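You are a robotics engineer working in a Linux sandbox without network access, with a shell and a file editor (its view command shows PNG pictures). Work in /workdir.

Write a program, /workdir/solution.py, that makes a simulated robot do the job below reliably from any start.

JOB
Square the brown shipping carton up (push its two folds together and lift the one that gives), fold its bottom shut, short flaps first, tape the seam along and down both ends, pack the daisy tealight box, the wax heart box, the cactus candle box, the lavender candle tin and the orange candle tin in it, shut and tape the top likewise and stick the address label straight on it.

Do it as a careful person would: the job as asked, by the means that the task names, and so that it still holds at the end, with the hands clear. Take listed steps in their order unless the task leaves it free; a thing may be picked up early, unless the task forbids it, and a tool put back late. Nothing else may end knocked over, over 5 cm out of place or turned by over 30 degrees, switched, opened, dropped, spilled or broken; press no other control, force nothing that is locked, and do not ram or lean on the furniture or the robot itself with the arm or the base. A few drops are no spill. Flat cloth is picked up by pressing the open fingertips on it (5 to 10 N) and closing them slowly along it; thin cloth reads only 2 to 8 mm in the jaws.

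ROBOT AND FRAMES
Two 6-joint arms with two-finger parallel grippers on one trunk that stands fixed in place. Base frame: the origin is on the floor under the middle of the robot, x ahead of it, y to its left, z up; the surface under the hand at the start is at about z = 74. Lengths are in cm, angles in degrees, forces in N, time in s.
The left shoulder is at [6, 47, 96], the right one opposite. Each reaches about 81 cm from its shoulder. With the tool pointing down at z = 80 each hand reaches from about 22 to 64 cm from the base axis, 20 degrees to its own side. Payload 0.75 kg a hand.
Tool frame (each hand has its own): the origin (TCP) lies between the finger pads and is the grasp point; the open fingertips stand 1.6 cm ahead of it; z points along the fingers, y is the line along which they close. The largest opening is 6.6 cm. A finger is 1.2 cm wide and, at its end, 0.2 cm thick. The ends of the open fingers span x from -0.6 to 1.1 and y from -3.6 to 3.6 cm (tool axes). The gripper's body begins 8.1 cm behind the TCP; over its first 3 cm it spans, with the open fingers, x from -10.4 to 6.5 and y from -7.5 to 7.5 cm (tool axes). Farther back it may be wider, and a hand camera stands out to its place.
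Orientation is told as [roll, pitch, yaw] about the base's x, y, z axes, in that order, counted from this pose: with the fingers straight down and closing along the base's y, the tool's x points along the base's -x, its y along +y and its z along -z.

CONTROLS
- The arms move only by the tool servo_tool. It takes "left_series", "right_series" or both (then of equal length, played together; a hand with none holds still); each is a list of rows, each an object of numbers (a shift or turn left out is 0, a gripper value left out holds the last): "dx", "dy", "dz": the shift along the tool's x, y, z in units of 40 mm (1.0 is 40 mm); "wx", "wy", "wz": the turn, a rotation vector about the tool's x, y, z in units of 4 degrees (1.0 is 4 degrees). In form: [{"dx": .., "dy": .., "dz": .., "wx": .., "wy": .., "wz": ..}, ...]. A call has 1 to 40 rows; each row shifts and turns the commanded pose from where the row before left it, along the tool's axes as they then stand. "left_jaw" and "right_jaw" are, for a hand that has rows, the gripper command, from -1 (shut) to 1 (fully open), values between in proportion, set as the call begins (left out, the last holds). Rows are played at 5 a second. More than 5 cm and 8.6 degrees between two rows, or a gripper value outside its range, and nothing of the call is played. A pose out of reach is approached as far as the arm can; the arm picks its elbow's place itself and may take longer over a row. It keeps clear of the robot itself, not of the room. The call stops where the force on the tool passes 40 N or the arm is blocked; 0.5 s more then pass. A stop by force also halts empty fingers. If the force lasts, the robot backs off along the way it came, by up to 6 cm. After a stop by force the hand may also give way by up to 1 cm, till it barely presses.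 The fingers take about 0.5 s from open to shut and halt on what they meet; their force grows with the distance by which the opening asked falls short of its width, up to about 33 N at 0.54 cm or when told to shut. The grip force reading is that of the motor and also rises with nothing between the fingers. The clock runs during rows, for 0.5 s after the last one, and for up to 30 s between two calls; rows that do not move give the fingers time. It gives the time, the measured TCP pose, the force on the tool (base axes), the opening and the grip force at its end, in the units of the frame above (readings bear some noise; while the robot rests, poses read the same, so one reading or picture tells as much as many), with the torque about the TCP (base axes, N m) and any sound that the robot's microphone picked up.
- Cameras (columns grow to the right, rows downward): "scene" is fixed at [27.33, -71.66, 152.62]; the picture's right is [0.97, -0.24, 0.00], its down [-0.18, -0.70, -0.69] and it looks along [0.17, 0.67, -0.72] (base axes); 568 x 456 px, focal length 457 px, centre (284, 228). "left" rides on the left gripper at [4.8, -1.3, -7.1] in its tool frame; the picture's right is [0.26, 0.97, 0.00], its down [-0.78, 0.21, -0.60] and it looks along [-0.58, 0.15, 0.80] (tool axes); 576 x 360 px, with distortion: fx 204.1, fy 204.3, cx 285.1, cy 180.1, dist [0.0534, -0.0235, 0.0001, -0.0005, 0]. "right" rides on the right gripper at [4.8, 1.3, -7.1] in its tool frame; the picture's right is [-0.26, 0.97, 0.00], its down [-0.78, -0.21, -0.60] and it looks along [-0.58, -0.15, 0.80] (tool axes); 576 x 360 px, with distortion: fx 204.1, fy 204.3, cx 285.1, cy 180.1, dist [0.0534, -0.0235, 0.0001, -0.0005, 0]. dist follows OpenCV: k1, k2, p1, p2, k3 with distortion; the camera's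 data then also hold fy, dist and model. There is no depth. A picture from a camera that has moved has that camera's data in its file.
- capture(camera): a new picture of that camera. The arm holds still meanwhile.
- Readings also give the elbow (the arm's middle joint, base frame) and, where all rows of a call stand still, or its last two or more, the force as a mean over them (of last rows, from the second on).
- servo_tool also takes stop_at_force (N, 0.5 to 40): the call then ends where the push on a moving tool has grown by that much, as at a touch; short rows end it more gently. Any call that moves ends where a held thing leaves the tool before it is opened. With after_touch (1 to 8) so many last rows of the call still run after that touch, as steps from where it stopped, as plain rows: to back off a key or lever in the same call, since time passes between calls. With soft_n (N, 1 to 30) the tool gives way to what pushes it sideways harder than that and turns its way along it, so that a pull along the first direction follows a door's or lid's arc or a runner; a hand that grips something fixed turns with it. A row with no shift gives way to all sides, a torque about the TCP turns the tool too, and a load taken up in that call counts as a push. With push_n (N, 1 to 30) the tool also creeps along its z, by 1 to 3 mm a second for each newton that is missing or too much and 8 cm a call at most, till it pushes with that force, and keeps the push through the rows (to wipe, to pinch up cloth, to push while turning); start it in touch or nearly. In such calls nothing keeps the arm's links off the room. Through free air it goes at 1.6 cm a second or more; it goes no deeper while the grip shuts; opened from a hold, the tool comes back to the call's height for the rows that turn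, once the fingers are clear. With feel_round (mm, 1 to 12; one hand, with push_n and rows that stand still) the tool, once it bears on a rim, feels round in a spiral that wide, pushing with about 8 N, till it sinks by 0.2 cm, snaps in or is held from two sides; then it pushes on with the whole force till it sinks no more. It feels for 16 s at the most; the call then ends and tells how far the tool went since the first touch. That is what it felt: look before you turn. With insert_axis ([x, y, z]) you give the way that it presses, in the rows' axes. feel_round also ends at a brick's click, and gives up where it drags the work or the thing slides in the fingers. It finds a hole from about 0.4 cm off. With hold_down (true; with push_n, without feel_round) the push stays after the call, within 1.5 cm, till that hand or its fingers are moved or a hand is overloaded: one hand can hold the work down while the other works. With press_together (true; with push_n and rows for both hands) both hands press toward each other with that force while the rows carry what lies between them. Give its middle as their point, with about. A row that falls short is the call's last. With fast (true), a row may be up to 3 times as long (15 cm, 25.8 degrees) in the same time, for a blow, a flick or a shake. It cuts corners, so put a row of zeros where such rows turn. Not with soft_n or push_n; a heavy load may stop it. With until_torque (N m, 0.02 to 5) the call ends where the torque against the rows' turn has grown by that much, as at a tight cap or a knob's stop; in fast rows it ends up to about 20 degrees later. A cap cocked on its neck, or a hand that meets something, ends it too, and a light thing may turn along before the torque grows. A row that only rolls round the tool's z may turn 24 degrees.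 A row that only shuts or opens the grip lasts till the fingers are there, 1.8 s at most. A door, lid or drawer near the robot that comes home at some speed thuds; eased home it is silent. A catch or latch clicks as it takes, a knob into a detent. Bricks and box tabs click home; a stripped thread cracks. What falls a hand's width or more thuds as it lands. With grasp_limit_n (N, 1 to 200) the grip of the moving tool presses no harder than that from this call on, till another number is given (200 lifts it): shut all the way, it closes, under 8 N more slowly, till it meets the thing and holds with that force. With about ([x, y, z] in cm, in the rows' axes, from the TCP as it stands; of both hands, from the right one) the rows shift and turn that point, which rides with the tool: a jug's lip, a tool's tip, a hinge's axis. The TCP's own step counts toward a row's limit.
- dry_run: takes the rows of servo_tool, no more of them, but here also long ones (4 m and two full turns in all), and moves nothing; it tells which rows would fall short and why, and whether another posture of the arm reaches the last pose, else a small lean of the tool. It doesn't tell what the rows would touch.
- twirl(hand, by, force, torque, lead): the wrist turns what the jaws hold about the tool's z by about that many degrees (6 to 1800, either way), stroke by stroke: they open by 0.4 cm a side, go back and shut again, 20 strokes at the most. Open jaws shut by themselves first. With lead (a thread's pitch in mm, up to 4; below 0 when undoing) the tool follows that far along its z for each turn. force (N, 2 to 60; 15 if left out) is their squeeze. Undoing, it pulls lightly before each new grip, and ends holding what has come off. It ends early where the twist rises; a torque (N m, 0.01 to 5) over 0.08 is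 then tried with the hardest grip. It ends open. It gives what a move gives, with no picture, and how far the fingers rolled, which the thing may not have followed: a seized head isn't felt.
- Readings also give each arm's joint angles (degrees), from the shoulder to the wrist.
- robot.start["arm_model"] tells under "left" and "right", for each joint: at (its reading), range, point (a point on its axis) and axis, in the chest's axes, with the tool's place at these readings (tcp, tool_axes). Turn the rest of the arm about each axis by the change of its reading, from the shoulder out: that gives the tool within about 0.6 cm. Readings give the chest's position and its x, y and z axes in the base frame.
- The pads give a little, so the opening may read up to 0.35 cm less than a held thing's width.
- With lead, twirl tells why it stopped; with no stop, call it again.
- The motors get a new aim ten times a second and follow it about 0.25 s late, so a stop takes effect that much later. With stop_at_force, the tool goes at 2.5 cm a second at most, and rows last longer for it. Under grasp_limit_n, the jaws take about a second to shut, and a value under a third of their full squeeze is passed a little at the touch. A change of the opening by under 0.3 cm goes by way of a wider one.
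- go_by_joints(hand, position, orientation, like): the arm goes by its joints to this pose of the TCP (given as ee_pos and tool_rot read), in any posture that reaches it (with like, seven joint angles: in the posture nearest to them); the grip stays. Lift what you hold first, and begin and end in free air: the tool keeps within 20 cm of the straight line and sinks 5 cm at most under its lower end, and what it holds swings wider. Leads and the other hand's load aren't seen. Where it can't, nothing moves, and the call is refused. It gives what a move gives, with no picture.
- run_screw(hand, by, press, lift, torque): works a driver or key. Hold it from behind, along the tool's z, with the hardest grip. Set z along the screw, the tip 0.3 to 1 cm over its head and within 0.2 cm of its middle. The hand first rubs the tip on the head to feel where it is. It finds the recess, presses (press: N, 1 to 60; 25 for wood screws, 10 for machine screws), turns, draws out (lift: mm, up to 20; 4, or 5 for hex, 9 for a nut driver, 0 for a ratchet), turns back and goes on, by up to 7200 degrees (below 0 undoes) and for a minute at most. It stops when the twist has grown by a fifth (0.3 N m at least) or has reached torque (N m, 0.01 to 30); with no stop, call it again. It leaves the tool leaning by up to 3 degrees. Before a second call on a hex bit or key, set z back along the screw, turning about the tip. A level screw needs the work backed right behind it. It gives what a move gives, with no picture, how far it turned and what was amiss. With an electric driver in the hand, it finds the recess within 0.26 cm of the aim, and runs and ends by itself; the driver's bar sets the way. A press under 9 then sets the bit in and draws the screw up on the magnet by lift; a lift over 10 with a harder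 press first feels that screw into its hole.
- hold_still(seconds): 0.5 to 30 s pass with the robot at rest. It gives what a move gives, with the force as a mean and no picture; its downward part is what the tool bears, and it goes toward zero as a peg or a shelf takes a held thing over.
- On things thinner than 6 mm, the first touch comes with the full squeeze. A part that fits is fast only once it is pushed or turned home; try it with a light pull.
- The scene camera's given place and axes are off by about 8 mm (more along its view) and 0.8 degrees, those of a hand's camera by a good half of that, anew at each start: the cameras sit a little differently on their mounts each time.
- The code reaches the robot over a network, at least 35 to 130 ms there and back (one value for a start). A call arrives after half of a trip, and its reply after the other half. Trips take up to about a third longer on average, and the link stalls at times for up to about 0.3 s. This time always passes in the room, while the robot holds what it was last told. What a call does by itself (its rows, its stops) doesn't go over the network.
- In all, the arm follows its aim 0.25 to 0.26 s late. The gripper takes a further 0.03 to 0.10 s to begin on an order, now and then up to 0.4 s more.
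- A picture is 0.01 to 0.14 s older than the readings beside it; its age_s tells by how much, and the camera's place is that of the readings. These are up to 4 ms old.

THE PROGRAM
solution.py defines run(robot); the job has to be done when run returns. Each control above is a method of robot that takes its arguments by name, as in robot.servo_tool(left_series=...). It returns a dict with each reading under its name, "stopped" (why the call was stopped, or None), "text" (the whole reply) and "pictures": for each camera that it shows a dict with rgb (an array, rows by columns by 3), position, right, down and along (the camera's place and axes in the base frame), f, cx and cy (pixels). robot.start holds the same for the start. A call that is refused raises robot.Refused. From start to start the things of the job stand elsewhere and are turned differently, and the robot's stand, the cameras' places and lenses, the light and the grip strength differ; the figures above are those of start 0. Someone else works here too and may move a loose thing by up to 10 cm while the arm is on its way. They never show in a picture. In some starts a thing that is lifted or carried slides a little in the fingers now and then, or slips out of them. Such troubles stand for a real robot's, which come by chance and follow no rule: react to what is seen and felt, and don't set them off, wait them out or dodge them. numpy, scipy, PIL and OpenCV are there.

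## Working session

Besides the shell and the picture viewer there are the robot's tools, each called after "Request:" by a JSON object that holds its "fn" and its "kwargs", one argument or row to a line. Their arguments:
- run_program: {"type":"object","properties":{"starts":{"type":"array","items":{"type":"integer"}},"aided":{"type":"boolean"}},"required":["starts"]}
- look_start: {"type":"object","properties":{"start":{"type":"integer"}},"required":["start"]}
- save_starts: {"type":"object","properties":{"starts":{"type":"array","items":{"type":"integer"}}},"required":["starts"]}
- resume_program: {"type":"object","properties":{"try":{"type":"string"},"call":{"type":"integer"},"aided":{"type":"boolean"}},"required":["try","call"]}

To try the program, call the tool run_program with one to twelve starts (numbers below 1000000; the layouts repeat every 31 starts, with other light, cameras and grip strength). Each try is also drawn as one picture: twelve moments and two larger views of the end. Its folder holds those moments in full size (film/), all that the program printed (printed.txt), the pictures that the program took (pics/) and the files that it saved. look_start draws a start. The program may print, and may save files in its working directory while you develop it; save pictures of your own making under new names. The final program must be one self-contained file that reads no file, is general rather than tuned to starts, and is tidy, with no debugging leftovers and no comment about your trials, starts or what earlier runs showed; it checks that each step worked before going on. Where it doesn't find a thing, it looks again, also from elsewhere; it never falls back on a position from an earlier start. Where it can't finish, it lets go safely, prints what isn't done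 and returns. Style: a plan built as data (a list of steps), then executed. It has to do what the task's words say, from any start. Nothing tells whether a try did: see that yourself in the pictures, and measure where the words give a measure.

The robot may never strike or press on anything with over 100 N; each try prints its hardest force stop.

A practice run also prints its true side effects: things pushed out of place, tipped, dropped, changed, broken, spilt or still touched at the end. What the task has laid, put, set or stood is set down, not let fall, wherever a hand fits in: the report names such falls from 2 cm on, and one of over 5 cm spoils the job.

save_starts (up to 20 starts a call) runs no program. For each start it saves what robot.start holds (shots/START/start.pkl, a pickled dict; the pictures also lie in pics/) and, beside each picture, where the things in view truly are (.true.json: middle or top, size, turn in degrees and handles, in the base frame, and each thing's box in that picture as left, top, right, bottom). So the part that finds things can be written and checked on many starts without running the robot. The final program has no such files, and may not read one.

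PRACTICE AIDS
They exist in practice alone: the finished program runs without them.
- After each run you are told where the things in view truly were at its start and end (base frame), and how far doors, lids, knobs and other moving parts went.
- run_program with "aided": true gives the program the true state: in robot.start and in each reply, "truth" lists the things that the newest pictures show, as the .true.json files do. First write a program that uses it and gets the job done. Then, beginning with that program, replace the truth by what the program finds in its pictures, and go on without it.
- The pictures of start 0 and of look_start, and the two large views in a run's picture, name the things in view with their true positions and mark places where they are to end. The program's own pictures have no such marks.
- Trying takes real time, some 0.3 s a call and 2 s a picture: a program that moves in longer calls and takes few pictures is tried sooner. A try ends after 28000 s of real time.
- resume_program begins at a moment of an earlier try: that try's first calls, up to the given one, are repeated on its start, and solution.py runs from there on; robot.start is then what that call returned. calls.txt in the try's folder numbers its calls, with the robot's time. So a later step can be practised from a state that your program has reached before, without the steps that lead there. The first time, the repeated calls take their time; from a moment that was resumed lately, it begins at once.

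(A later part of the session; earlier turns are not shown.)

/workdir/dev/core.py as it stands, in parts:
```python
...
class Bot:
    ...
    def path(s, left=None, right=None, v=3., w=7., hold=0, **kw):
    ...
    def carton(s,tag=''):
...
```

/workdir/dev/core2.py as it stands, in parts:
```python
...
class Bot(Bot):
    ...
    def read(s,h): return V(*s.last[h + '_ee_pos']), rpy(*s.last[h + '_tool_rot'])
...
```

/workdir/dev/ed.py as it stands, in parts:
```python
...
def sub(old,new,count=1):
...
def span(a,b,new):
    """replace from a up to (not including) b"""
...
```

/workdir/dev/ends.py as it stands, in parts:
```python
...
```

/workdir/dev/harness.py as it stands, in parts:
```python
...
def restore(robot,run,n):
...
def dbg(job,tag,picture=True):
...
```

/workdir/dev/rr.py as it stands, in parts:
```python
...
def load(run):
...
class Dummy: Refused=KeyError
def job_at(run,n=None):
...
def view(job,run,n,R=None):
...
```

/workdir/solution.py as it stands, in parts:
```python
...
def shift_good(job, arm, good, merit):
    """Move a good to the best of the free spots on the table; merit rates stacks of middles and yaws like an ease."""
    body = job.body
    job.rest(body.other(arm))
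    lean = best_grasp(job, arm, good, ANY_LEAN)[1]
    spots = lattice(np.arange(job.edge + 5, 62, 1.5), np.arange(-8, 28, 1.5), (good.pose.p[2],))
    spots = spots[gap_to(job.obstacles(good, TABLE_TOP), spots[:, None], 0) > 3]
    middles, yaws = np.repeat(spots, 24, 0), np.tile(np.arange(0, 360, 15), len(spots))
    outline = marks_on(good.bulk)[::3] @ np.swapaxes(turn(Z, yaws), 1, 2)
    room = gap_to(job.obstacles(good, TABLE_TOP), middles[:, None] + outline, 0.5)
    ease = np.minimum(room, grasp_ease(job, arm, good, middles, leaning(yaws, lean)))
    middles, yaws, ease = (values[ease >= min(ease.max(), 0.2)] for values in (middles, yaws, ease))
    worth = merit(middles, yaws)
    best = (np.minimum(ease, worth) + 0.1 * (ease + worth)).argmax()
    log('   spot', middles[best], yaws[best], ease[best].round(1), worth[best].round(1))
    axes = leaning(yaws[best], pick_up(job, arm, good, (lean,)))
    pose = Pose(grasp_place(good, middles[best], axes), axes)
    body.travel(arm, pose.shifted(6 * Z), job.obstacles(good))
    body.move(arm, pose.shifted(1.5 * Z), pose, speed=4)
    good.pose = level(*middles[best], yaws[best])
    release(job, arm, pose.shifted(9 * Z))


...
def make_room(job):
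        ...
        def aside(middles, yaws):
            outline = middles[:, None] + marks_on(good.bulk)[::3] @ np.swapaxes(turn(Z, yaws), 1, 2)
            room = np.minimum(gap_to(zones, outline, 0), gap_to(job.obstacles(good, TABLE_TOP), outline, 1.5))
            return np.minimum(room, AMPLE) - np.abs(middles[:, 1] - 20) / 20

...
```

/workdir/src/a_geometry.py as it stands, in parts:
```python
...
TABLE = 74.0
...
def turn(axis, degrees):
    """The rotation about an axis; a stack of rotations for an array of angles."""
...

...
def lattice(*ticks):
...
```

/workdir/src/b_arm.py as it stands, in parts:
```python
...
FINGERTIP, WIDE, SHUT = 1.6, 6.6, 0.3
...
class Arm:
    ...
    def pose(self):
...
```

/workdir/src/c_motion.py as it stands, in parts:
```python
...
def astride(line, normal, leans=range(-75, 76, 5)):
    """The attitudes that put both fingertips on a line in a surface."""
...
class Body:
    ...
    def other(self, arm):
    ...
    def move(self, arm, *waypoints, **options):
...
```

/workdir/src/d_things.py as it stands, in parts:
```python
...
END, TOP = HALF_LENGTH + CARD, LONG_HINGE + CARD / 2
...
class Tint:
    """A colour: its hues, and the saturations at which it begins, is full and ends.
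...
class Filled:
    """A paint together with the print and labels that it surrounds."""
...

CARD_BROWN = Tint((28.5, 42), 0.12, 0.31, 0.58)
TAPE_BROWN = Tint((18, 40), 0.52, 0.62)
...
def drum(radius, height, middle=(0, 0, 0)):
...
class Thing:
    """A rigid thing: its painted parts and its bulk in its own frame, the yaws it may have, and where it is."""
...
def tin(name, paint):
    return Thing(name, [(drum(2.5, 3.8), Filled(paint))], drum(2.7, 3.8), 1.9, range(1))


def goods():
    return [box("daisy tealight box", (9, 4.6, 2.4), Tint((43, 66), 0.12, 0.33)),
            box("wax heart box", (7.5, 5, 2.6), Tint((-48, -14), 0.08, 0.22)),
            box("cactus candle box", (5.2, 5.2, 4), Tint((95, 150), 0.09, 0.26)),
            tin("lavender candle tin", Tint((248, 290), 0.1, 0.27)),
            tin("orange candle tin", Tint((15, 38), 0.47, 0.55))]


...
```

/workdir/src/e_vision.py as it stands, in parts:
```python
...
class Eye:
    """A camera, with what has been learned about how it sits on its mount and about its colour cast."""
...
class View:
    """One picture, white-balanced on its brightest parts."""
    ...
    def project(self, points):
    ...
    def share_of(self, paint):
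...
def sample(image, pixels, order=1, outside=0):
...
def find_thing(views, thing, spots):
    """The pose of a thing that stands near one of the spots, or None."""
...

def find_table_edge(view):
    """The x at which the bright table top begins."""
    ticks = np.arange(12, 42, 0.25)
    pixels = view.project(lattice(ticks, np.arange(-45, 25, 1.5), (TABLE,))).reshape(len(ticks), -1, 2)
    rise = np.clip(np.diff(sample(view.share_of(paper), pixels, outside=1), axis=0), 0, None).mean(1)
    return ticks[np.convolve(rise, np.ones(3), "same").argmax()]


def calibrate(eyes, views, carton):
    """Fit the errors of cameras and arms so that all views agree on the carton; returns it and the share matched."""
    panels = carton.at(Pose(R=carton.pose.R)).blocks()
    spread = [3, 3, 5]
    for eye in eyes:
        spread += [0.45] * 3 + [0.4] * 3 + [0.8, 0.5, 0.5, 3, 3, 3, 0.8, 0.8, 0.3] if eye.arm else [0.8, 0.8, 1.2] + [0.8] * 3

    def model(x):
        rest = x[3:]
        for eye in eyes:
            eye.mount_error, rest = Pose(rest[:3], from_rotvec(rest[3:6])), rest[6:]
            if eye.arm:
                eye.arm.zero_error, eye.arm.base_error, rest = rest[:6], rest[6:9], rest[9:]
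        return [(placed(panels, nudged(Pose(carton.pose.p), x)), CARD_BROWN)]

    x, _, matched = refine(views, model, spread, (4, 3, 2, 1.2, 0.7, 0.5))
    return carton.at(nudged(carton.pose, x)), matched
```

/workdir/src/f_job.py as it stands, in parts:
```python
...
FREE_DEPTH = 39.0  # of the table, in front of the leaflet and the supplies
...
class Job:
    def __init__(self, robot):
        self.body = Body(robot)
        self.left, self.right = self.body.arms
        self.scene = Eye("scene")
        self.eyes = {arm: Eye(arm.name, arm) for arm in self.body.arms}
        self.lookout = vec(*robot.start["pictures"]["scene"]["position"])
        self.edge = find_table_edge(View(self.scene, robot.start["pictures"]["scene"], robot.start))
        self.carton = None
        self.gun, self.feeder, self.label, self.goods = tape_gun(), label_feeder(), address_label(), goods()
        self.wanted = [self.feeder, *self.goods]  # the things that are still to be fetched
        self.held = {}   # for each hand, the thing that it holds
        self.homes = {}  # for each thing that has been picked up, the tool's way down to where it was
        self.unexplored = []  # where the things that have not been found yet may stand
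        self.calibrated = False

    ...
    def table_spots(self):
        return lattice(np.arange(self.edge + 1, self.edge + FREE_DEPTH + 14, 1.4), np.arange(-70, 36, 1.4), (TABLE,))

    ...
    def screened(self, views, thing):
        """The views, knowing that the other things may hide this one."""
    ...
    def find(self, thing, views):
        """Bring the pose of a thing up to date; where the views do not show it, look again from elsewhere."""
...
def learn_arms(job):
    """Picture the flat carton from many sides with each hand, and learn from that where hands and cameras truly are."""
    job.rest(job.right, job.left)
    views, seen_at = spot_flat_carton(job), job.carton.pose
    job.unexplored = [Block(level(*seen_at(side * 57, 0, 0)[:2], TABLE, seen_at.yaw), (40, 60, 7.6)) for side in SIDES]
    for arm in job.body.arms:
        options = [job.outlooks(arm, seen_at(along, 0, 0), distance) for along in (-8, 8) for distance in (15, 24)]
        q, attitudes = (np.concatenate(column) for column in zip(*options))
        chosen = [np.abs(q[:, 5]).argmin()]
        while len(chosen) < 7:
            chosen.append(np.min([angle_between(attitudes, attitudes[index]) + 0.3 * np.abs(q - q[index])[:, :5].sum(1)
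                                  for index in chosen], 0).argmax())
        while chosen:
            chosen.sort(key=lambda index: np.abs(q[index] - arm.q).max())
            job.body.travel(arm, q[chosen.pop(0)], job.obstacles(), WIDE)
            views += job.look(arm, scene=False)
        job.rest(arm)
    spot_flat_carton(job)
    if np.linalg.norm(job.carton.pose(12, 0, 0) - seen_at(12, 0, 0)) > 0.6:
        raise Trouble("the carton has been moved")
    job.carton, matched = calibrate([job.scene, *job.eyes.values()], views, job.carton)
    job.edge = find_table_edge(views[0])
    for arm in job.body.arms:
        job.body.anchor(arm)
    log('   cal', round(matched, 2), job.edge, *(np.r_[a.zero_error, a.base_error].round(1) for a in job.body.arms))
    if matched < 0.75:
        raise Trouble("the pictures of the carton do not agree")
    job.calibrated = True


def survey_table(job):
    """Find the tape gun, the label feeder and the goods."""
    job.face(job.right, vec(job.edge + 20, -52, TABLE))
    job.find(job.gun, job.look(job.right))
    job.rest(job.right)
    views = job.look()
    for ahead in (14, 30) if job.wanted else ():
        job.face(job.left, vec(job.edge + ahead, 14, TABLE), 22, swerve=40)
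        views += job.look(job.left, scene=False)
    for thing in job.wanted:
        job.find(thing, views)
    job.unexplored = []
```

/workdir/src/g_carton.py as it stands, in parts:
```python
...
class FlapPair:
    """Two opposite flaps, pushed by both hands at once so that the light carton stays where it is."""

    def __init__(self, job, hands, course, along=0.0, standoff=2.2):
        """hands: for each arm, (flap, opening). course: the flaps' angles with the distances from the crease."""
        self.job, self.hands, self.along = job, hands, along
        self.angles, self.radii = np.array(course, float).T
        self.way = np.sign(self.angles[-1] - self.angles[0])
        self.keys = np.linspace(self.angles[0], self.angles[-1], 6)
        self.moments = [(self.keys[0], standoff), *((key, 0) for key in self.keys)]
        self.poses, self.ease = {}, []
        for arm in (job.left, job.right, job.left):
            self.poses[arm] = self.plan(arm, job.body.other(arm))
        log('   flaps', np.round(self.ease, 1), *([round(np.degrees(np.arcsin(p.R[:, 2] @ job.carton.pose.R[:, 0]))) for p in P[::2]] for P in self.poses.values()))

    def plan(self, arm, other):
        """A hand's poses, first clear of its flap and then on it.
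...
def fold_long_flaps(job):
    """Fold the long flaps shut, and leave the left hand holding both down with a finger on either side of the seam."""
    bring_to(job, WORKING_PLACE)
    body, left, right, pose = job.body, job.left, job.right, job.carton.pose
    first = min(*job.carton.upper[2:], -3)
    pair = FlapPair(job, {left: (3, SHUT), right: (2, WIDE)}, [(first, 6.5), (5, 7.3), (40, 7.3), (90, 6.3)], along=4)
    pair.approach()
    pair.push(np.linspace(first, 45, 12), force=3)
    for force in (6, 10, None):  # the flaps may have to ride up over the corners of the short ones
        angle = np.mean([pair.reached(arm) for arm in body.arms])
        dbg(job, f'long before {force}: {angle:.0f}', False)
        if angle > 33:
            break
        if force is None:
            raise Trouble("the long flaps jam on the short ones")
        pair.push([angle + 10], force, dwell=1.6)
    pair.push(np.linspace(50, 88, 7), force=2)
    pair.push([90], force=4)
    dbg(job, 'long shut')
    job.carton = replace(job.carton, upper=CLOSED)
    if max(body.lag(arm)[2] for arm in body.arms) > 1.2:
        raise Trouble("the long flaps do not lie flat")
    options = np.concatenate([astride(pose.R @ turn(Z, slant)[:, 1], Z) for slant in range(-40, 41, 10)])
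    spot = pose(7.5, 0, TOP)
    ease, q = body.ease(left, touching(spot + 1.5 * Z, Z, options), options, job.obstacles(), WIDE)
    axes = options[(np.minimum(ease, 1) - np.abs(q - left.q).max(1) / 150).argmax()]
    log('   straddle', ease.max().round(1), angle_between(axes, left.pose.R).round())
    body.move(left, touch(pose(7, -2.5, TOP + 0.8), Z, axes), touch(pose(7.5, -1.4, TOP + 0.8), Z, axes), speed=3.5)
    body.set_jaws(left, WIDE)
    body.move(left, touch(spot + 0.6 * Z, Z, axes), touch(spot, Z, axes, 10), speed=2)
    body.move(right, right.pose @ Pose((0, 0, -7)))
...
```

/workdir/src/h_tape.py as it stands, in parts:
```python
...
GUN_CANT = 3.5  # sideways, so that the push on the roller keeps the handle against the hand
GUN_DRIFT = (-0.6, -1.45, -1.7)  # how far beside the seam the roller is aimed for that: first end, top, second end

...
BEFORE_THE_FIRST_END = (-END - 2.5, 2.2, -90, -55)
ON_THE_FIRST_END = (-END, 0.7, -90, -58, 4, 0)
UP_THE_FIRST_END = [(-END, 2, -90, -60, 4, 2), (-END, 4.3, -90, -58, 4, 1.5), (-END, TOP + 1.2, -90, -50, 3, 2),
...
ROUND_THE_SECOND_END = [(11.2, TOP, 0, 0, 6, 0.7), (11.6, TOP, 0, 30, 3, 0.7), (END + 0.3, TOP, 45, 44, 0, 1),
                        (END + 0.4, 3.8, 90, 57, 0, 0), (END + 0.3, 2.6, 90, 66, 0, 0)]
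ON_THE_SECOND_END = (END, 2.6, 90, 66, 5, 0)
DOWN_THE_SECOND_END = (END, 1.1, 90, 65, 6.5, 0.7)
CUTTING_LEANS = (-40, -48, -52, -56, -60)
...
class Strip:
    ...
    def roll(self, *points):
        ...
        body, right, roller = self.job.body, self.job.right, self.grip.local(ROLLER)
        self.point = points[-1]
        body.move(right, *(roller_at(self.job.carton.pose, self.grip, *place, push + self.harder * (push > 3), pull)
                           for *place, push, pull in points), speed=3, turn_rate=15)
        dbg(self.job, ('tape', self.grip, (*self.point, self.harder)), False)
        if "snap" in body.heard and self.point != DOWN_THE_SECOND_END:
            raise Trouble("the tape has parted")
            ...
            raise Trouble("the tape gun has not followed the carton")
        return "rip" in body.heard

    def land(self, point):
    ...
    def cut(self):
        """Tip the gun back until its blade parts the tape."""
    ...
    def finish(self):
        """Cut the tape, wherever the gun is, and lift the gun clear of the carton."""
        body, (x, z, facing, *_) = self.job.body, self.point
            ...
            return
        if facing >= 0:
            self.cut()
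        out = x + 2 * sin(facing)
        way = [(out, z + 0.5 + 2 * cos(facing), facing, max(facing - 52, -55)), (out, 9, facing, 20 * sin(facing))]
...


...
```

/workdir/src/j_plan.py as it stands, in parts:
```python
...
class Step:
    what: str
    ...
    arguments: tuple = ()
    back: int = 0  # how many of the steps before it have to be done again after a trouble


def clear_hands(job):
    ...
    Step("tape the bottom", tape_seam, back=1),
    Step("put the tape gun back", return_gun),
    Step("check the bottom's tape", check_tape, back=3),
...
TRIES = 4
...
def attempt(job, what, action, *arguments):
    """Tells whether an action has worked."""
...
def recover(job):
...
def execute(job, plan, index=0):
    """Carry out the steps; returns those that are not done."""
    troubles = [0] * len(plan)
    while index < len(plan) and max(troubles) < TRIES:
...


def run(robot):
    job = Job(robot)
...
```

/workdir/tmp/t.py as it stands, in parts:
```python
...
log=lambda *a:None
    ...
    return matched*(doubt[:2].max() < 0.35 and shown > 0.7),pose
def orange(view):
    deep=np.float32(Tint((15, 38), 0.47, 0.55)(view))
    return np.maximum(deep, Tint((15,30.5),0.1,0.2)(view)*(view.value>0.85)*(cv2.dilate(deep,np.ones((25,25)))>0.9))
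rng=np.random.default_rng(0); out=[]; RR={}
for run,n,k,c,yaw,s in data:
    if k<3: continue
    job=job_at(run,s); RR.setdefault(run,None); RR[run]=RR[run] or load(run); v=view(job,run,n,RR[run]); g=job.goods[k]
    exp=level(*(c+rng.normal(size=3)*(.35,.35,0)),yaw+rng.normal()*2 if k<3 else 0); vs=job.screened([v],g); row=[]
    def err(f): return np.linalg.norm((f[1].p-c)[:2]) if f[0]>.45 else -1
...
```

```bash
cd /workdir; cat > tmp/e.py <<'EOF'
exec(open('/workdir/dev/ed.py').read())
span('def find_table_edge(view):','def calibrate(','''def find_table_edge(views, axis, inward, along):
    """Of the ticks that run inward on an axis, the one at which the bright table top begins, all along the edge."""
    points = inward[:, None, None] * axis + along[:, None] * (X + Y - axis) + TABLE * Z
    rise = np.diff([sample(view.share_of(paper), view.project(points), outside=np.nan) for view in views], axis=1)
    return inward[np.convolve(np.nansum(np.maximum(rise, 0), (0, 2)), np.ones(3), "same").argmax()]


def find_front_edge(view):
    return find_table_edge([view], X, np.arange(12, 42, 0.25), np.arange(-45, 20, 1.5))


''')
sub('''self.edge = find_table_edge(View(self.scene, robot.start["pictures"]["scene"], robot.start))
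''','''self.edge = find_front_edge(View(self.scene, robot.start["pictures"]["scene"], robot.start))
        self.left_edge = 50.0
''')
sub('job.edge = find_table_edge(views[0])','job.edge = find_front_edge(views[0])')
sub('''        return lattice(np.arange(self.edge + 1, self.edge + FREE_DEPTH + 14, 1.4), np.arange(-70, 36, 1.4), (TABLE,))''',
'''        return lattice(self.edge + np.arange(1, FREE_DEPTH + 14, 1.4), np.arange(-70, self.left_edge, 1.4), (TABLE,))''')
sub('''    for thing in job.wanted:
        job.find(thing, views)
    job.unexplored = []''','''    if job.unexplored:
        job.left_edge = find_table_edge(views, Y, np.arange(50, 10, -0.25), job.edge + np.arange(2, 45))
        log('   left edge', job.left_edge)
    for thing in job.wanted:
        job.find(thing, views)
    job.unexplored = []''')
sub('np.arange(-8, 28, 1.5)','np.arange(job.left_edge - 5, -8, -1.5)')
sub('np.abs(middles[:, 1] - 20) / 20','np.abs(job.left_edge - 10 - middles[:, 1]) / 20')
sub('''    return Thing(name, [(drum(2.5, 3.8), Filled(paint))], drum(2.7, 3.8), 1.9, range(1))''',
'''    parts = [(drum(2.5, 3.8), Filled(paint)), (drum(2.45, 0.1, (0, 0, 1.85)), Filled(paint))]
    return Thing(name, parts, drum(2.7, 3.8), 1.9, range(1))''')
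sub('Tint((15, 38), 0.47, 0.55))]','orange)]')
sub('''CARD_BROWN = Tint(''','''def orange(view):
    """Deeper than the card's brown, or paled by glare close to where it is."""
    deep = np.float32(Tint((15, 38), 0.47, 0.55)(view))
    glare = (view.value > 0.85) & (cv2.dilate(deep, np.ones((25, 25))) > 0.9)
    return np.maximum(deep, glare * Tint((15, 30.5), 0.1, 0.2)(view))


CARD_BROWN = Tint(''')
sub('''        for arm in (job.left, job.right, job.left):
            self.poses[arm] = self.plan(arm, job.body.other(arm))''','''        for arm in (job.left, job.right) if in_halves else (job.left, job.right, job.left):
            self.poses[arm] = self.plan(arm, None if in_halves else job.body.other(arm))''')
sub('along=0.0, standoff=2.2):','along=0.0, standoff=2.2, in_halves=False):')
sub('''    pair = FlapPair(job, {left: (3, SHUT), right: (2, WIDE)}, [(first, 6.5), (5, 7.3), (40, 7.3), (90, 6.3)], along=4)''',
'''    course = [(first, 6.5), (5, 7.3), (40, 7.3), (90, 6.3)]
    pair = FlapPair(job, {left: (3, SHUT), right: (2, WIDE)}, course, along=4, in_halves=True)''')
sub('''astride(pose.R @ turn(Z, slant)[:, 1], Z) for slant in range(-40, 41, 10)])''','''astride(pose.R @ turn(Z, slant)[:, 1], Z, range(-60, 61, 5)) for slant in (-40, -30, -20)])''')
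EOF
python3 tmp/e.py; cat dev/tapestat.py; python3 dev/tapestat.py 079 080 | cut -c1-220
```

```text
import re,glob,sys,numpy as np,collections
np.set_printoptions(precision=1,suppress=True)
D=collections.defaultdict(list)
for p in sys.argv[1:]:
  for f in glob.glob(f'/workdir/runs/{p}*/log.txt'):
    top=0
    for l in open(f):
        if 'tape the top' in l: top=1
        m=re.match(r'#\d+ tape \[(.*?)\] est \[(.*?)\] (\S+) true \[(.*?)\] (\S+) rips (\d+)',l)
        if m: D[tuple(np.array(m[1].split(),float)[[0,1,3]].tolist()),top].append(np.r_[np.array(m[4].split(),float),float(m[5]),min(int(m[6]),1)])
for k in sorted(D,key=lambda k:k[1]):
    a=np.array(D[k]); print(k,len(a),'mean',a.mean(0),'y',a[:,1].min(),a[:,1].max())
((-12.4, 0.7, -58.0), 0) 20 mean [-13.6  -0.1   1.1 -56.9   1. ] y -1.1 1.5
((-11.6, 5.2, -22.0), 0) 20 mean [-11.4  -0.4   6.2 -22.1   0.9] y -1.4 2.0
((-8.6, 5.2, -15.0), 0) 20 mean [ -9.5  -0.    6.  -13.6   0.9] y -1.2 2.0
((-5.3, 5.2, -15.0), 0) 18 mean [ -6.2   0.1   6.3 -13.5   0.9] y -0.8 2.4
((-2.0, 5.2, -15.0), 0) 16 mean [ -2.   -0.1   6.5 -15.6   1. ] y -1.0 1.1
((1.2, 5.2, -15.0), 0) 16 mean [  1.2  -0.1   6.5 -15.6   1. ] y -1.1 1.2
((4.4, 5.2, -15.0), 0) 16 mean [  4.4  -0.    6.5 -15.7   1. ] y -1.0 1.1
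((7.6, 5.2, -15.0), 0) 16 mean [  7.6  -0.    6.5 -15.6   1. ] y -1.2 1.3
((10.6, 5.2, -15.0), 0) 16 mean [ 10.6   0.    6.5 -15.7   1. ] y -1.1 1.2
((12.6, 2.6, 66.0), 0) 16 mean [13.7 -0.6  2.7 64.3  0.2] y -1.2 0.4
((12.4, 2.6, 66.0), 0) 17 mean [13.3 -0.4  2.1 63.7  0.9] y -0.9 0.6
((12.4, 1.1, 65.0), 0) 16 mean [13.4 -0.1  0.3 61.2  0.6] y -1.0 1.8
((12.4, 1.1, 50.0), 0) 16 mean [13.5 -0.   0.6 45.9  0.1] y -0.9 2.1
((12.4, 1.1, 42.0), 0) 15 mean [13.6 -0.1  0.7 38.2  0. ] y -0.9 1.8
((12.4, 1.1, 38.0), 0) 3 mean [14.  -0.4  0.6 31.7  0. ] y -0.7 0.2
((12.4, 1.1, 34.0), 0) 2 mean [14.2 -0.5  0.7 28.   0. ] y -0.7 -0.3
((-5.3, 5.2, -40.0), 0) 3 mean [-12.8   2.8   2.1 -19.    0. ] y 1.5 5.1
((-5.3, 5.2, -48.0), 0) 2 mean [-11.    5.9   2.8 -32.    0. ] y 2.4 9.3
((12.4, 1.1, 30.0), 0) 1 mean [14.  -0.8  1.1 25.   0. ] y -0.8 -0.8
((-8.6, 5.2, -40.0), 0) 4 mean [-13.5   0.4   1.6 -24.8   0. ] y -0.7 1.5
((-8.6, 5.2, -48.0), 0) 4 mean [-13.4   0.8   0.9 -31.2   0.2] y -0.6 1.9
((-8.6, 5.2, -52.0), 0) 4 mean [-13.5   1.1   0.5 -34.5   0. ] y -0.1 2.2
((-8.6, 5.2, -56.0), 0) 4 mean [-13.5   1.3  -0.  -37.5   0. ] y 0.2 2.0
((-8.6, 5.2, -60.0), 0) 4 mean [-13.5   1.6  -0.5 -40.2   0. ] y 0.5 2.1
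((-5.3, 5.2, -52.0), 0) 1 mean [-12.7   3.   -1.4 -26.    0. ] y 3.0 3.0
((-5.3, 5.2, -56.0), 0) 1 mean [-12.6   3.6  -1.8 -29.    0. ] y 3.6 3.6
((-5.3, 5.2, -60.0), 0) 1 mean [-12.6   4.6  -2.5 -31.    0. ] y 4.6 4.6
((-12.4, 0.7, -58.0), 1) 10 mean [-13.7   0.    1.3 -57.1   1. ] y -1.0 1.3
((-11.6, 5.2, -22.0), 1) 10 mean [-10.9  -0.2   6.5 -23.5   1. ] y -1.0 0.8
((-8.6, 5.2, -15.0), 1) 10 mean [ -8.7   0.    6.5 -15.4   1. ] y -0.8 1.1
((-5.3, 5.2, -15.0), 1) 10 mean [ -5.4   0.1   6.5 -15.3   1. ] y -0.8 1.2
((-2.0, 5.2, -15.0), 1) 10 mean [ -2.1   0.1   6.5 -15.4   1. ] y -0.7 1.3
((1.2, 5.2, -15.0), 1) 10 mean [  1.2   0.2   6.5 -15.6   1. ] y -0.7 1.3
((4.4, 5.2, -15.0), 1) 10 mean [  4.3   0.2   6.5 -15.5   1. ] y -0.6 1.4
((7.6, 5.2, -15.0), 1) 10 mean [  7.5   0.1   6.5 -15.6   1. ] y -0.6 1.2
((10.6, 5.2, -15.0), 1) 10 mean [ 10.5   0.2   6.5 -15.7   1. ] y -0.6 1.3
((12.6, 2.6, 66.0), 1) 10 mean [13.5 -0.4  2.5 64.3  0.1] y -1.9 1.2
((12.4, 2.6, 66.0), 1) 10 mean [13.5  0.5  1.7 62.   1. ] y -1.5 3.7
((12.4, 1.1, 65.0), 1) 10 mean [13.6  0.8 -0.2 59.5  0.6] y -1.4 4.1
((12.4, 1.1, 50.0), 1) 7 mean [13.8  1.6  0.3 44.   0.3] y -0.9 4.4
((12.4, 1.1, 42.0), 1) 5 mean [14.3  2.5  0.6 35.6  0. ] y 0.2 4.5
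((12.4, 1.1, 38.0), 1) 3 mean [14.4  2.3  0.7 31.   0. ] y 0.1 4.6
((12.4, 1.1, 34.0), 1) 2 mean [14.4  1.2  0.6 27.   0. ] y 0.3 2.2
```

```bash
cd /workdir; for r in runs/07[89]_* runs/080_*; do awk '/next 21/{f=1} f' $r/log.txt | grep -E 'tape \[ *12\.[46] +[21]\.[61] +90\. +6[56]' | sed -E 's/ +/ /g; s/.*est (\[[^]]*\]) [-0-9]+ true (\[[^]]*\]) ([-0-9]+) rips ([0-9]).*/\2 \3 r\4 |/' | tr '\n' ' ' | sed "s|^|$(basename $r) |; s/$/\n/"; done | grep '\[' | cut -c1-200; python3 dev/ends.py 080
```

```text
078_start34 [13.4 0.2 2.7] 65 r0 | [13.3 0.4 2.1] 63 r1 | [13.3 0.5 0.2] 60 r1 | 
078_start35 [13.7 0.5 2.7] 65 r0 | [13.6 0.7 2.2] 63 r1 | [13.7 1.4 -0. ] 60 r1 | 
078_start36 [13.3 0.6 2.6] 66 r0 | [13.3 0.9 2.2] 65 r1 | [13.3 1.5 0.2] 63 r0 | 
078_start39 [13.8 0.9 2.9] 64 r0 | [13.9 1.4 2.1] 61 r1 | [14.2 2.4 -0.2] 58 r1 | 
078_start43 [13.7 0.8 2.9] 66 r0 | [13.7 1.1 2. ] 64 r1 | [13.7 0.8 -0. ] 60 r1 | 
079_start36 [13.5 0.2 2.4] 65 r0 | [13.4 1.5 1.9] 64 r1 | [13.5 2.4 0.1] 61 r0 | 
079_start37 [13.4 -0.9 2.7] 65 r0 | [13.3 -1. 2.2] 63 r1 | [13.3 -0.9 0.3] 61 r1 | 
079_start44 [13.6 -0.2 2.9] 65 r0 | [13.7 1.7 1.8] 62 r1 | [13.8 2.7 -0.1] 59 r0 | 
079_start47 [13.8 -0.3 2.4] 65 r0 | [13.8 -0.1 1.5] 63 r1 | [13.8 -0.2 -0.3] 60 r2 | 
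080_start38 [13.6 -0.9 2.8] 65 r1 | [13.7 -0.4 1.5] 62 r1 | [13.7 -0.6 -0.1] 59 r1 | 
080_start45 [13.7 -1.1 2.6] 63 r0 | [13.1 -0.9 2.5] 63 r1 | [13.3 -0. -0.1] 59 r1 | 
080_start46 [13.5 0.1 2. ] 63 r0 | [13.8 1.6 0.9] 58 r1 | [13.8 1.9 -1. ] 57 r0 | 
080_start48 [13. 0. 2.7] 66 r0 | [13.1 0.4 1.9] 64 r1 | [13.1 0.4 -0.2] 61 r2 | 
080_start49 [13.7 1.2 2.3] 63 r0 | [13.9 3.7 1.1] 60 r1 | [14. 4.1 -0.3] 58 r0 | 
080_start50 [13.6 -1.9 2.1] 63 r0 | [13.1 -1.5 1.7] 61 r1 | [13.2 -1.4 -0.2] 60 r2 | 
```

View /workdir/tmp/a.png

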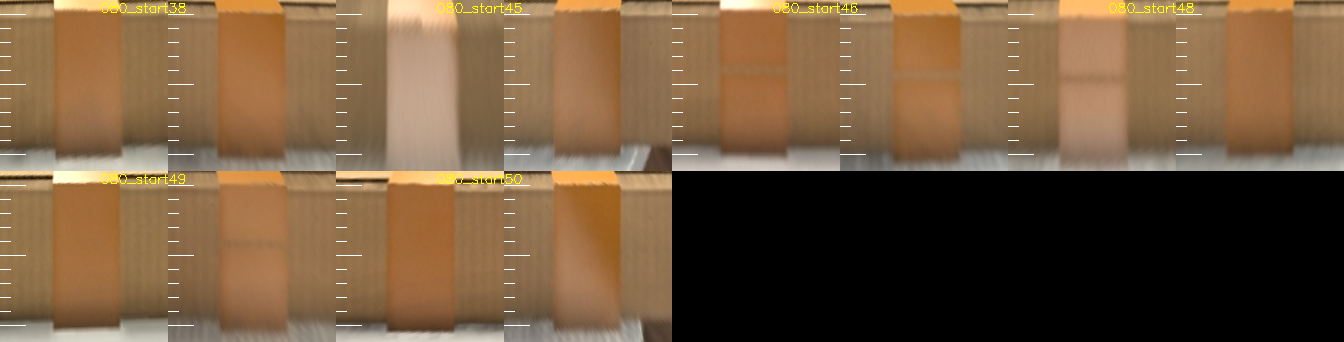

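```bash
cd /workdir; grep -l 'blade does not cut' runs/08*/log.txt runs/079*/log.txt; grep -h -B16 -A8 'blade does not cut' runs/080_start46/log.txt | head -34 | sed -E 's/ +/ /g' | cut -c1-170; sed -n 175,330p src/i_goods.py
```

```text
runs/080_start41/log.txt
runs/080_start46/log.txt
 carton 0 [ 39.4 -17.6] 131 0 [90. 90. 90. 90.] 0.08 0.83
 in hand [-0.21 -0.04 -0.2 -0.18 -1.42 0.01] [0.1 0.07 0.14 0.88 1.46 0.86] 0.59
#147 tape ready est [-15. -0.5 0.6] -58 true [-15. 0. 0.7] -58 rips 0 d=[0.1 0.2 0. ] dyaw=0
#148 tape [-12.4 0.7 -90. -58. 4. 0. 0. ] est [-13.5 -0.7 1.6] -58 true [-13.6 0.3 1.2] -57 rips 1 
#149 tape [-11.6 5.2 0. -22. 7. 2. 0. ] est [-12.1 -0.6 5.4] -22 true [-13.6 0.3 4.3] -16 rips 1 
#150 tape [ -8.6 5.2 0. -15. 9. 0.7 0. ] est [-11.6 -0.2 4.6] -11 true [-13.5 0.6 3.7] -5 rips 1 
#151 tape [ -8.6 5.2 0. -40. 4.5 1. ] est [-11. -0.8 4.9] -35 true [-13.7 0.3 2.4] -25 rips 0 
#152 tape [ -8.6 5.2 0. -48. 4.5 1. ] est [-10.8 -1. 4.8] -43 true [-13.7 1. 1.5] -31 rips 0 
#153 tape [ -8.6 5.2 0. -52. 4.5 1. ] est [-10.8 -1.1 4.8] -47 true [-13.8 1.2 1.1] -34 rips 0 
#154 tape [ -8.6 5.2 0. -56. 4.5 1. ] est [-10.8 -1.1 4.6] -51 true [-13.7 1.6 0.5] -37 rips 0 
#155 tape [ -8.6 5.2 0. -60. 4.5 1. ] est [-11. -1.1 4.5] -55 true [-13.8 1.8 0.1] -40 rips 0 
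#156 tape [ -8.6 5.2 0. -40. 7. 1. ] est [-10. -0.8 4.5] -36 true [-13.6 1.5 1.4] -24 rips 0 
#157 tape [ -8.6 5.2 0. -48. 7. 1. ] est [-10.4 -0.8 4.3] -43 true [-13.5 1.9 0.9] -31 rips 0 
#158 tape [ -8.6 5.2 0. -52. 7. 1. ] est [-10.7 -0.8 4.1] -47 true [-13.6 2.2 0.5] -34 rips 0 
#159 tape [ -8.6 5.2 0. -56. 7. 1. ] est [-10.8 -0.9 3.9] -50 true [-13.6 2. -0.1] -37 rips 0 
#160 tape [ -8.6 5.2 0. -60. 7. 1. ] est [-10.9 -1.1 3.7] -54 true [-13.6 2.1 -0.4] -40 rips 0 
#161 !!TROUBLE the blade does not cut the tape tape_seam/finish/cut d=[0.1 0.3 0. ] dyaw=0 tilt 90 lW 88 rW 88 B:91,?,90,85 T:0,?,?,-3
 carton 0 [ 39.7 -17.4] 130 0 [90. 90. 54. 47.] 0.05 0.82
 find tape g [ 37.2 -53.9] 13 [0.07 0.06 0.44] 0.97 1.0
 find label [59.7 13.4] 0 [0.3 0.06 1.06] 0.26 0.89
 find label [55.8 13.4] 0 [0.04 0.04 0.47] 0.79 1.0
 find daisy [40.2 22.3] 92 [0.09 0.07 1.67] 0.81 1.0
 find wax he [60.1 25.9] 102 [0.07 0.07 1.57] 0.98 1.0
 find cactus [29.2 12.2] 16 [0.09 0.06 1.58] 0.63 1.0
 find lavend [30.4 22.1] 0 [0.11 0.05 0. ] 1.0 1.0
    """If a good in the carton is off its place, push it there with the shut fingers; tells whether it was pushed.

    The fingers rise on the way, which takes weight off the good, so that it does not drag the carton along.
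    """
    body, right, pose = job.body, job.right, job.carton.pose
    outline = marks_on(good.blocks()) - good.pose.p
    room = vec(HALF_LENGTH, HALF_WIDTH) - (outline @ pose.R).max(0)[:2] - 0.3
    way = (pose(*np.clip(berth.home, -room, room), 0) - good.pose.p) * (1, 1, 0)
    if np.linalg.norm(way) < 1.6:
        return False
    back = -unit(way)
    rear = vec(*good.pose.p[:2], TABLE + FLOOR) + (outline @ back).max() * back
    points = [rear + 1.2 * back + height * Z for height in (17, 10, 4, 0.5)] + [rear + way + 1.8 * Z]
    options = ATTITUDES[(ATTITUDES[:, 2, 2] < -0.7) & (ATTITUDES[..., 2] @ back < 0.1)]
    cost = angle_between(options, leaning(pose.yaw + berth.heading, berth.leans[0])) / 100
    obstacles = job.obstacles(TABLE_TOP, job.carton, good) + job.carton.blocks()[:8]
    attitudes, ease = choose_attitudes(right, [Stage(touching(point, back, options), options, obstacles, cost)
                                               for point in points], SHUT)
    log('   push', good.name[:6], pose.local(good.pose.p)[:2], (way @ pose.R)[:2], round(ease, 1))
    if ease < -0.5:
        return False
    high, *descent, above, behind, home = (touch(point, back, axes).pose for point, axes in zip(points, attitudes))
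    body.travel(right, high, job.obstacles(), SHUT)
    body.move(right, *descent, speed=8)
    body.settle(right, above, 0.3, speed=8)
    body.move(right, behind, home, above)
    body.move(right, *descent, high, speed=8)
    body.anchor(right)
    good.pose = good.pose.shifted(way)
    return True


def pack(job, index, berth):
    good = job.goods[index]
    if not job.carton.surrounds(good.pose.p):
        job.rest(job.left)
        if best_grasp(job, job.right, good, berth.leans)[0] < 0.5:
            hand_over(job, good, berth.leans)
        lower_in(job, good, berth, pick_up(job, job.right, good, berth.leans))
    for attempt in range(3):
        if not push_home(job, good, berth) and attempt:
            break
        job.find(good, job.survey_carton())
        log('   packed at', job.carton.pose.local(good.pose.p))
        dbg(job, ('good', good, job.right, 'truly', 0), False)
        if not job.carton.surrounds(good.pose.p):
            raise Trouble(f"the {good.name} is not in the carton")
    good.pose = None
    job.wanted.remove(good)


PINCH = Pose((0.25, 0, FINGERTIP), np.c_[Z, X, Y])  # the label's axes at the fingertips, in the tool frame
PINCH_TO_MIDDLE, LABEL_DROOP = 3.9, 12
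LABEL_END = vec(-5, 4.1, TOP)  # where the label's far end goes on the carton


def take_label(job):
    """Pinch the label's free end with the left hand and draw it off the feeder, unless an earlier try has done so."""
    body, left, feeder, label = job.body, job.left, job.feeder, job.label
    job.rest(job.right)
    job.face(left, feeder.pose.p, 12)
    views = job.look(left)
    if left in job.held and not find_thing(views, feeder, around(feeder.pose.p, 6)):
        return
    job.find(feeder, views)
    left.load = left.load[:0]
    options = feeder.pose.R @ np.array([axes_along(vec(cos(pitch), 0, -sin(pitch)), Z) for pitch in (35, 27, 20)])
    axes = options[np.minimum(left.comfort(*left.solve(feeder.pose(-5, 0, 1), options)), 1.2).argmax()]

    def pinch(x, z):
        return fingertip_at(feeder.pose(x - PINCH_TO_MIDDLE, 0, z), axes)

    body.travel(left, pinch(-3.6, 0.6), job.obstacles(), 3)
    body.settle(left, pinch(-2.8, 0.2))
    job.confirm(feeder, left)
    body.move(left, pinch(0, -0.1), speed=3)
    body.set_jaws(left, 0, 0.8)
    body.move(left, pinch(-1.1, 1), pinch(-3.1, 4), pinch(-5.1, 9), speed=3)
    body.anchor(left)
    left.load = np.array([(0, 0, 5, 4), (0, 0, 9, 4)])
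    dbg(job, 'label up')
    job.held[left], job.homes[label], job.wanted = label, [pinch(-5.1, 9), pinch(0, 0.5)], []


def label_in_hand(job):
    """Picture the label over the carton; returns the change of the tool's pose that makes up for how it is pinched."""
    pinch = job.body.tool(job.left) @ PINCH

    def model(x):
        pose = pinch @ nudged(Pose(), x) @ Pose(R=turn(Y, LABEL_DROOP + x[3])) @ Pose(PINCH_TO_MIDDLE * X)
        return [(placed(blocks, pose), paint) for blocks, paint in job.label.parts]

    views = []
    for swerve in (0, 40, 40, 40):
        job.face(job.right, pinch(PINCH_TO_MIDDLE, 0, 0), 14, swerve)
        views += job.look(job.right, scene=not views)
        x, doubt, matched = refine(views, model, (0.7, 0.7, 10, 8), (3, 2, 1.2, 0.7, 0.5))
        log('   label in hand', x, doubt, round(matched, 2))
        if swerve and matched > 0.35 and doubt[2] < 1.5:
            job.carton = find_carton(views, job.carton) or job.carton
            return PINCH @ (PINCH @ nudged(Pose(), x)).inverse()
    raise Trouble("the label is not to be seen in the hand")


def dab(job, x, height=0.0, force=0.0):
    """The waypoint at which the right hand's fingertips press on the label, some way from its far end."""
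    pose = job.carton.pose
    axes = min((pose.R @ axes_along(0.7 * X - Z, side * Y) for side in SIDES),
               key=lambda option: abs(job.right.solve(pose(LABEL_END), option)[0][5]))
    return touch(pose(LABEL_END + (x, 0, height)), Z, axes, force)


def lay_label(job):
    """Lay the label along the carton beside the seam, far end first; the right hand holds it while the left lets go."""
    body, left, right, laying = job.body, job.left, job.right, axes_along(-X - 0.85 * Z, Z)
    body.travel(left, job.carton.pose @ fingertip_at(vec(2, 0, TOP + 11), laying), job.obstacles())
    amends, pose = label_in_hand(job), job.carton.pose

    def holding(angle, height=0.0):
        return pose @ fingertip_at(LABEL_END + 9.5 * vec(cos(angle), 0, sin(angle)) + height * Z, laying) @ amends

    body.settle(left, holding(55, 3.2))
    body.travel(right, dab(job, -7, 4).pose, job.obstacles(), 4.5)
    job.confirm_carton()
    dbg(job, 'label over', False)
    body.move(left, *map(holding, (55, 40, 25, 12, 4)), speed=3)
    body.move(right, dab(job, 1.7, 2), dab(job, 1.7), dab(job, 1.7, force=8))
    dbg(job, 'label laid')
    release(job, left, *(left.pose.shifted(pose.R @ way) for way in (vec(4, 0, 1.5), vec(12, 0, 6))), opening=1, speed=2)
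    body.move(right, dab(job, 1.7, 2))
    body.anchor(right)


def press_label(job):
    """Press the label on all along, and see that it lies straight and wholly on the carton's top."""
    body, right = job.body, job.right
    body.travel(right, dab(job, 4.4, 2).pose, job.obstacles(), 4.5)
    for x in (4.4, 7.1, 9.8):
        body.move(right, dab(job, x, 1.5), dab(job, x), dab(job, x, force=8))
        body.move(right, dab(job, x, 2))
    body.anchor(right)
    views, pose = job.survey_carton(), job.carton.pose
    seen = find_thing(views, replace(job.label, yaws=pose.yaw + np.arange(-18, 19, 6)), around(pose(0, 0, TOP), 6))
    log('   label', seen and (pose.local(seen.p), round(wrap(seen.yaw - pose.yaw, 180), 1)))
    dbg(job, ('good', job.label, job.right, 'truly', 0), False)
    if not (seen and abs(wrap(seen.yaw - pose.yaw, 180)) < 5 and job.carton.surrounds(seen(core_of(job.label.bulk))).all()):
        raise Trouble("the label does not lie straight on the top")
```

```bash
cd /workdir; cat > tmp/e.py <<'EOF'
exec(open('/workdir/dev/ed.py').read())
sub('GUN_DRIFT = (-0.6, -1.45, -1.7) ','GUN_DRIFT = (-0.6, -1.45, -2.0) ')
sub('ON_THE_FIRST_END = (-END, 0.7,','ON_THE_FIRST_END = (-END, 0.1,')
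sub('(END + 0.3, 2.6, 90, 66, 0, 0)]','(END + 0.3, 1.7, 90, 66, 0, 0)]')
sub('ON_THE_SECOND_END = (END, 2.6,','ON_THE_SECOND_END = (END, 1.7,')
sub('DOWN_THE_SECOND_END = (END, 1.1,','DOWN_THE_SECOND_END = (END, 0.9,')
sub('''        self.point = points[-1]
        body.move(right''','''        body.move(right''')
sub("(*self.point, self.harder)","(*points[-1], self.harder)")
sub('and self.point != DOWN_THE_SECOND_END','and points[-1] != DOWN_THE_SECOND_END')
sub('''        return "rip" in body.heard
''','''        self.point = points[-1]
        return "rip" in body.heard
''')
sub('''        """Cut the tape, wherever the gun is, and lift the gun clear of the carton."""''','''        """Cut the tape, if the gun has got past the first corner, and lift the gun clear of the carton."""''')
sub('''        if facing >= 0:
            self.cut()
''','''        if x < 1 - END:
            x, facing = -END, -90
        else:
            self.cut()
''')
sub('''again after a trouble
''','''again after a trouble
    needed: bool = True  # for the steps after it
''')
s=open('/workdir/src/j_plan.py').read().replace('return_gun),','return_gun, needed=False),'); open('/workdir/src/j_plan.py','w').write(s)
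span('    troubles = [0] * len(plan)','def run(robot)','''    troubles, left_out = [0] * len(plan), []
    while index < len(plan):
        step = plan[index]
        if troubles[index] == TRIES:
            if step.needed:
                break
            left_out.append(step)
            index += 1
        elif attempt(job, step.what, step.action, *step.arguments):
            index += 1
            dbg(job, ('mark', index), False)
        else:
            troubles[index] += 1
            index -= step.back
            recover(job)
    return left_out + plan[index:]


''')
EOF
python3 tmp/e.py; cat > tmp/t.py <<'EOF'
exec(open('/workdir/dev/rr.py').read())
o=[]
for s in range(31):
    st=pickle.load(open(f'/workdir/shots/{s}/start.pkl','rb'))
    o.append(float(find_front_edge(View(Eye('scene'),st['pictures']['scene'],st))))
print(o)
E=[]
log=lambda *a:L.append(a)
for run in sorted(glob.glob('/workdir/runs/07[8]*')+glob.glob('/workdir/runs/080*')):
    run=os.path.basename(run); R=load(run)
    sts=sorted(int(f[-7:-4]) for f in glob.glob(f'/workdir/runs/{run}/st*.pkl'))
    idx={n:restore(Dummy(),run,n)[1] for n in sts[:5]}
    a=[n for n in idx if idx[n]==1][-1]; b=[n for n in idx if idx[n]>=2][0]
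    job=job_at(run,b); T0={}
    fs=[f for f in sorted(glob.glob(f'/workdir/runs/{run}/c???_?.png')) if a<int(f[-9:-6])<=b and f[-5]!='r'][1:4]
    for n in range(int(fs[-1][-9:-6])+1): T0.update(R[n]['T'])
    vs=[view(job,run,int(f[-9:-6]),R) for f in fs]
    for g in job.goods[3:]:
        g.pose=None; L=[]; job.left_edge=37
        p=find_thing(job.screened(vs,g),g,job.table_spots()+g.height*Z)
        E.append((round(float(np.linalg.norm((p.p-T0[g.name]['centre'])[:2])),1) if p else None,float(L[-1][-2])))
print(E)
EOF
python3 tmp/t.py; dev/b TRIES=3; grep -c thud runs/07[89]*/log.txt runs/080*/log.txt | grep -v ':0'
```

```text
[25.0, 26.75, 26.0, 30.25, 25.75, 28.5, 25.75, 23.75, 23.5, 23.5, 27.75, 24.5, 25.25, 27.0, 29.5, 24.75, 24.5, 25.5, 17.25, 28.25, 26.75, 24.0, 23.0, 19.5, 29.0, 25.25, 29.75, 24.25, 24.5, 32.75, 28.5]
[(0.2, 0.89), (0.4, 0.73), (0.4, 0.74), (0.6, 0.87), (0.4, 0.86), (0.1, 0.77), (0.4, 0.8), (0.5, 0.89), (0.1, 0.7), (0.1, 0.59), (0.9, 0.89), (0.8, 0.85), (0.3, 0.92), (0.2, 0.87), (0.2, 0.9), (0.1, 0.7), (0.1, 0.72), (0.1, 0.62), (0.3, 0.92), (0.2, 0.87), (0.4, 0.9), (0.3, 0.72), (0.3, 0.91), (0.3, 0.73), (1.3, 0.81), (1.2, 0.83), (0.3, 0.82), (0.4, 0.89), (0.5, 0.89), (0.5, 0.81), (0.7, 0.88), (0.6, 0.86)]
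runs/080_start51/log.txt:1
```

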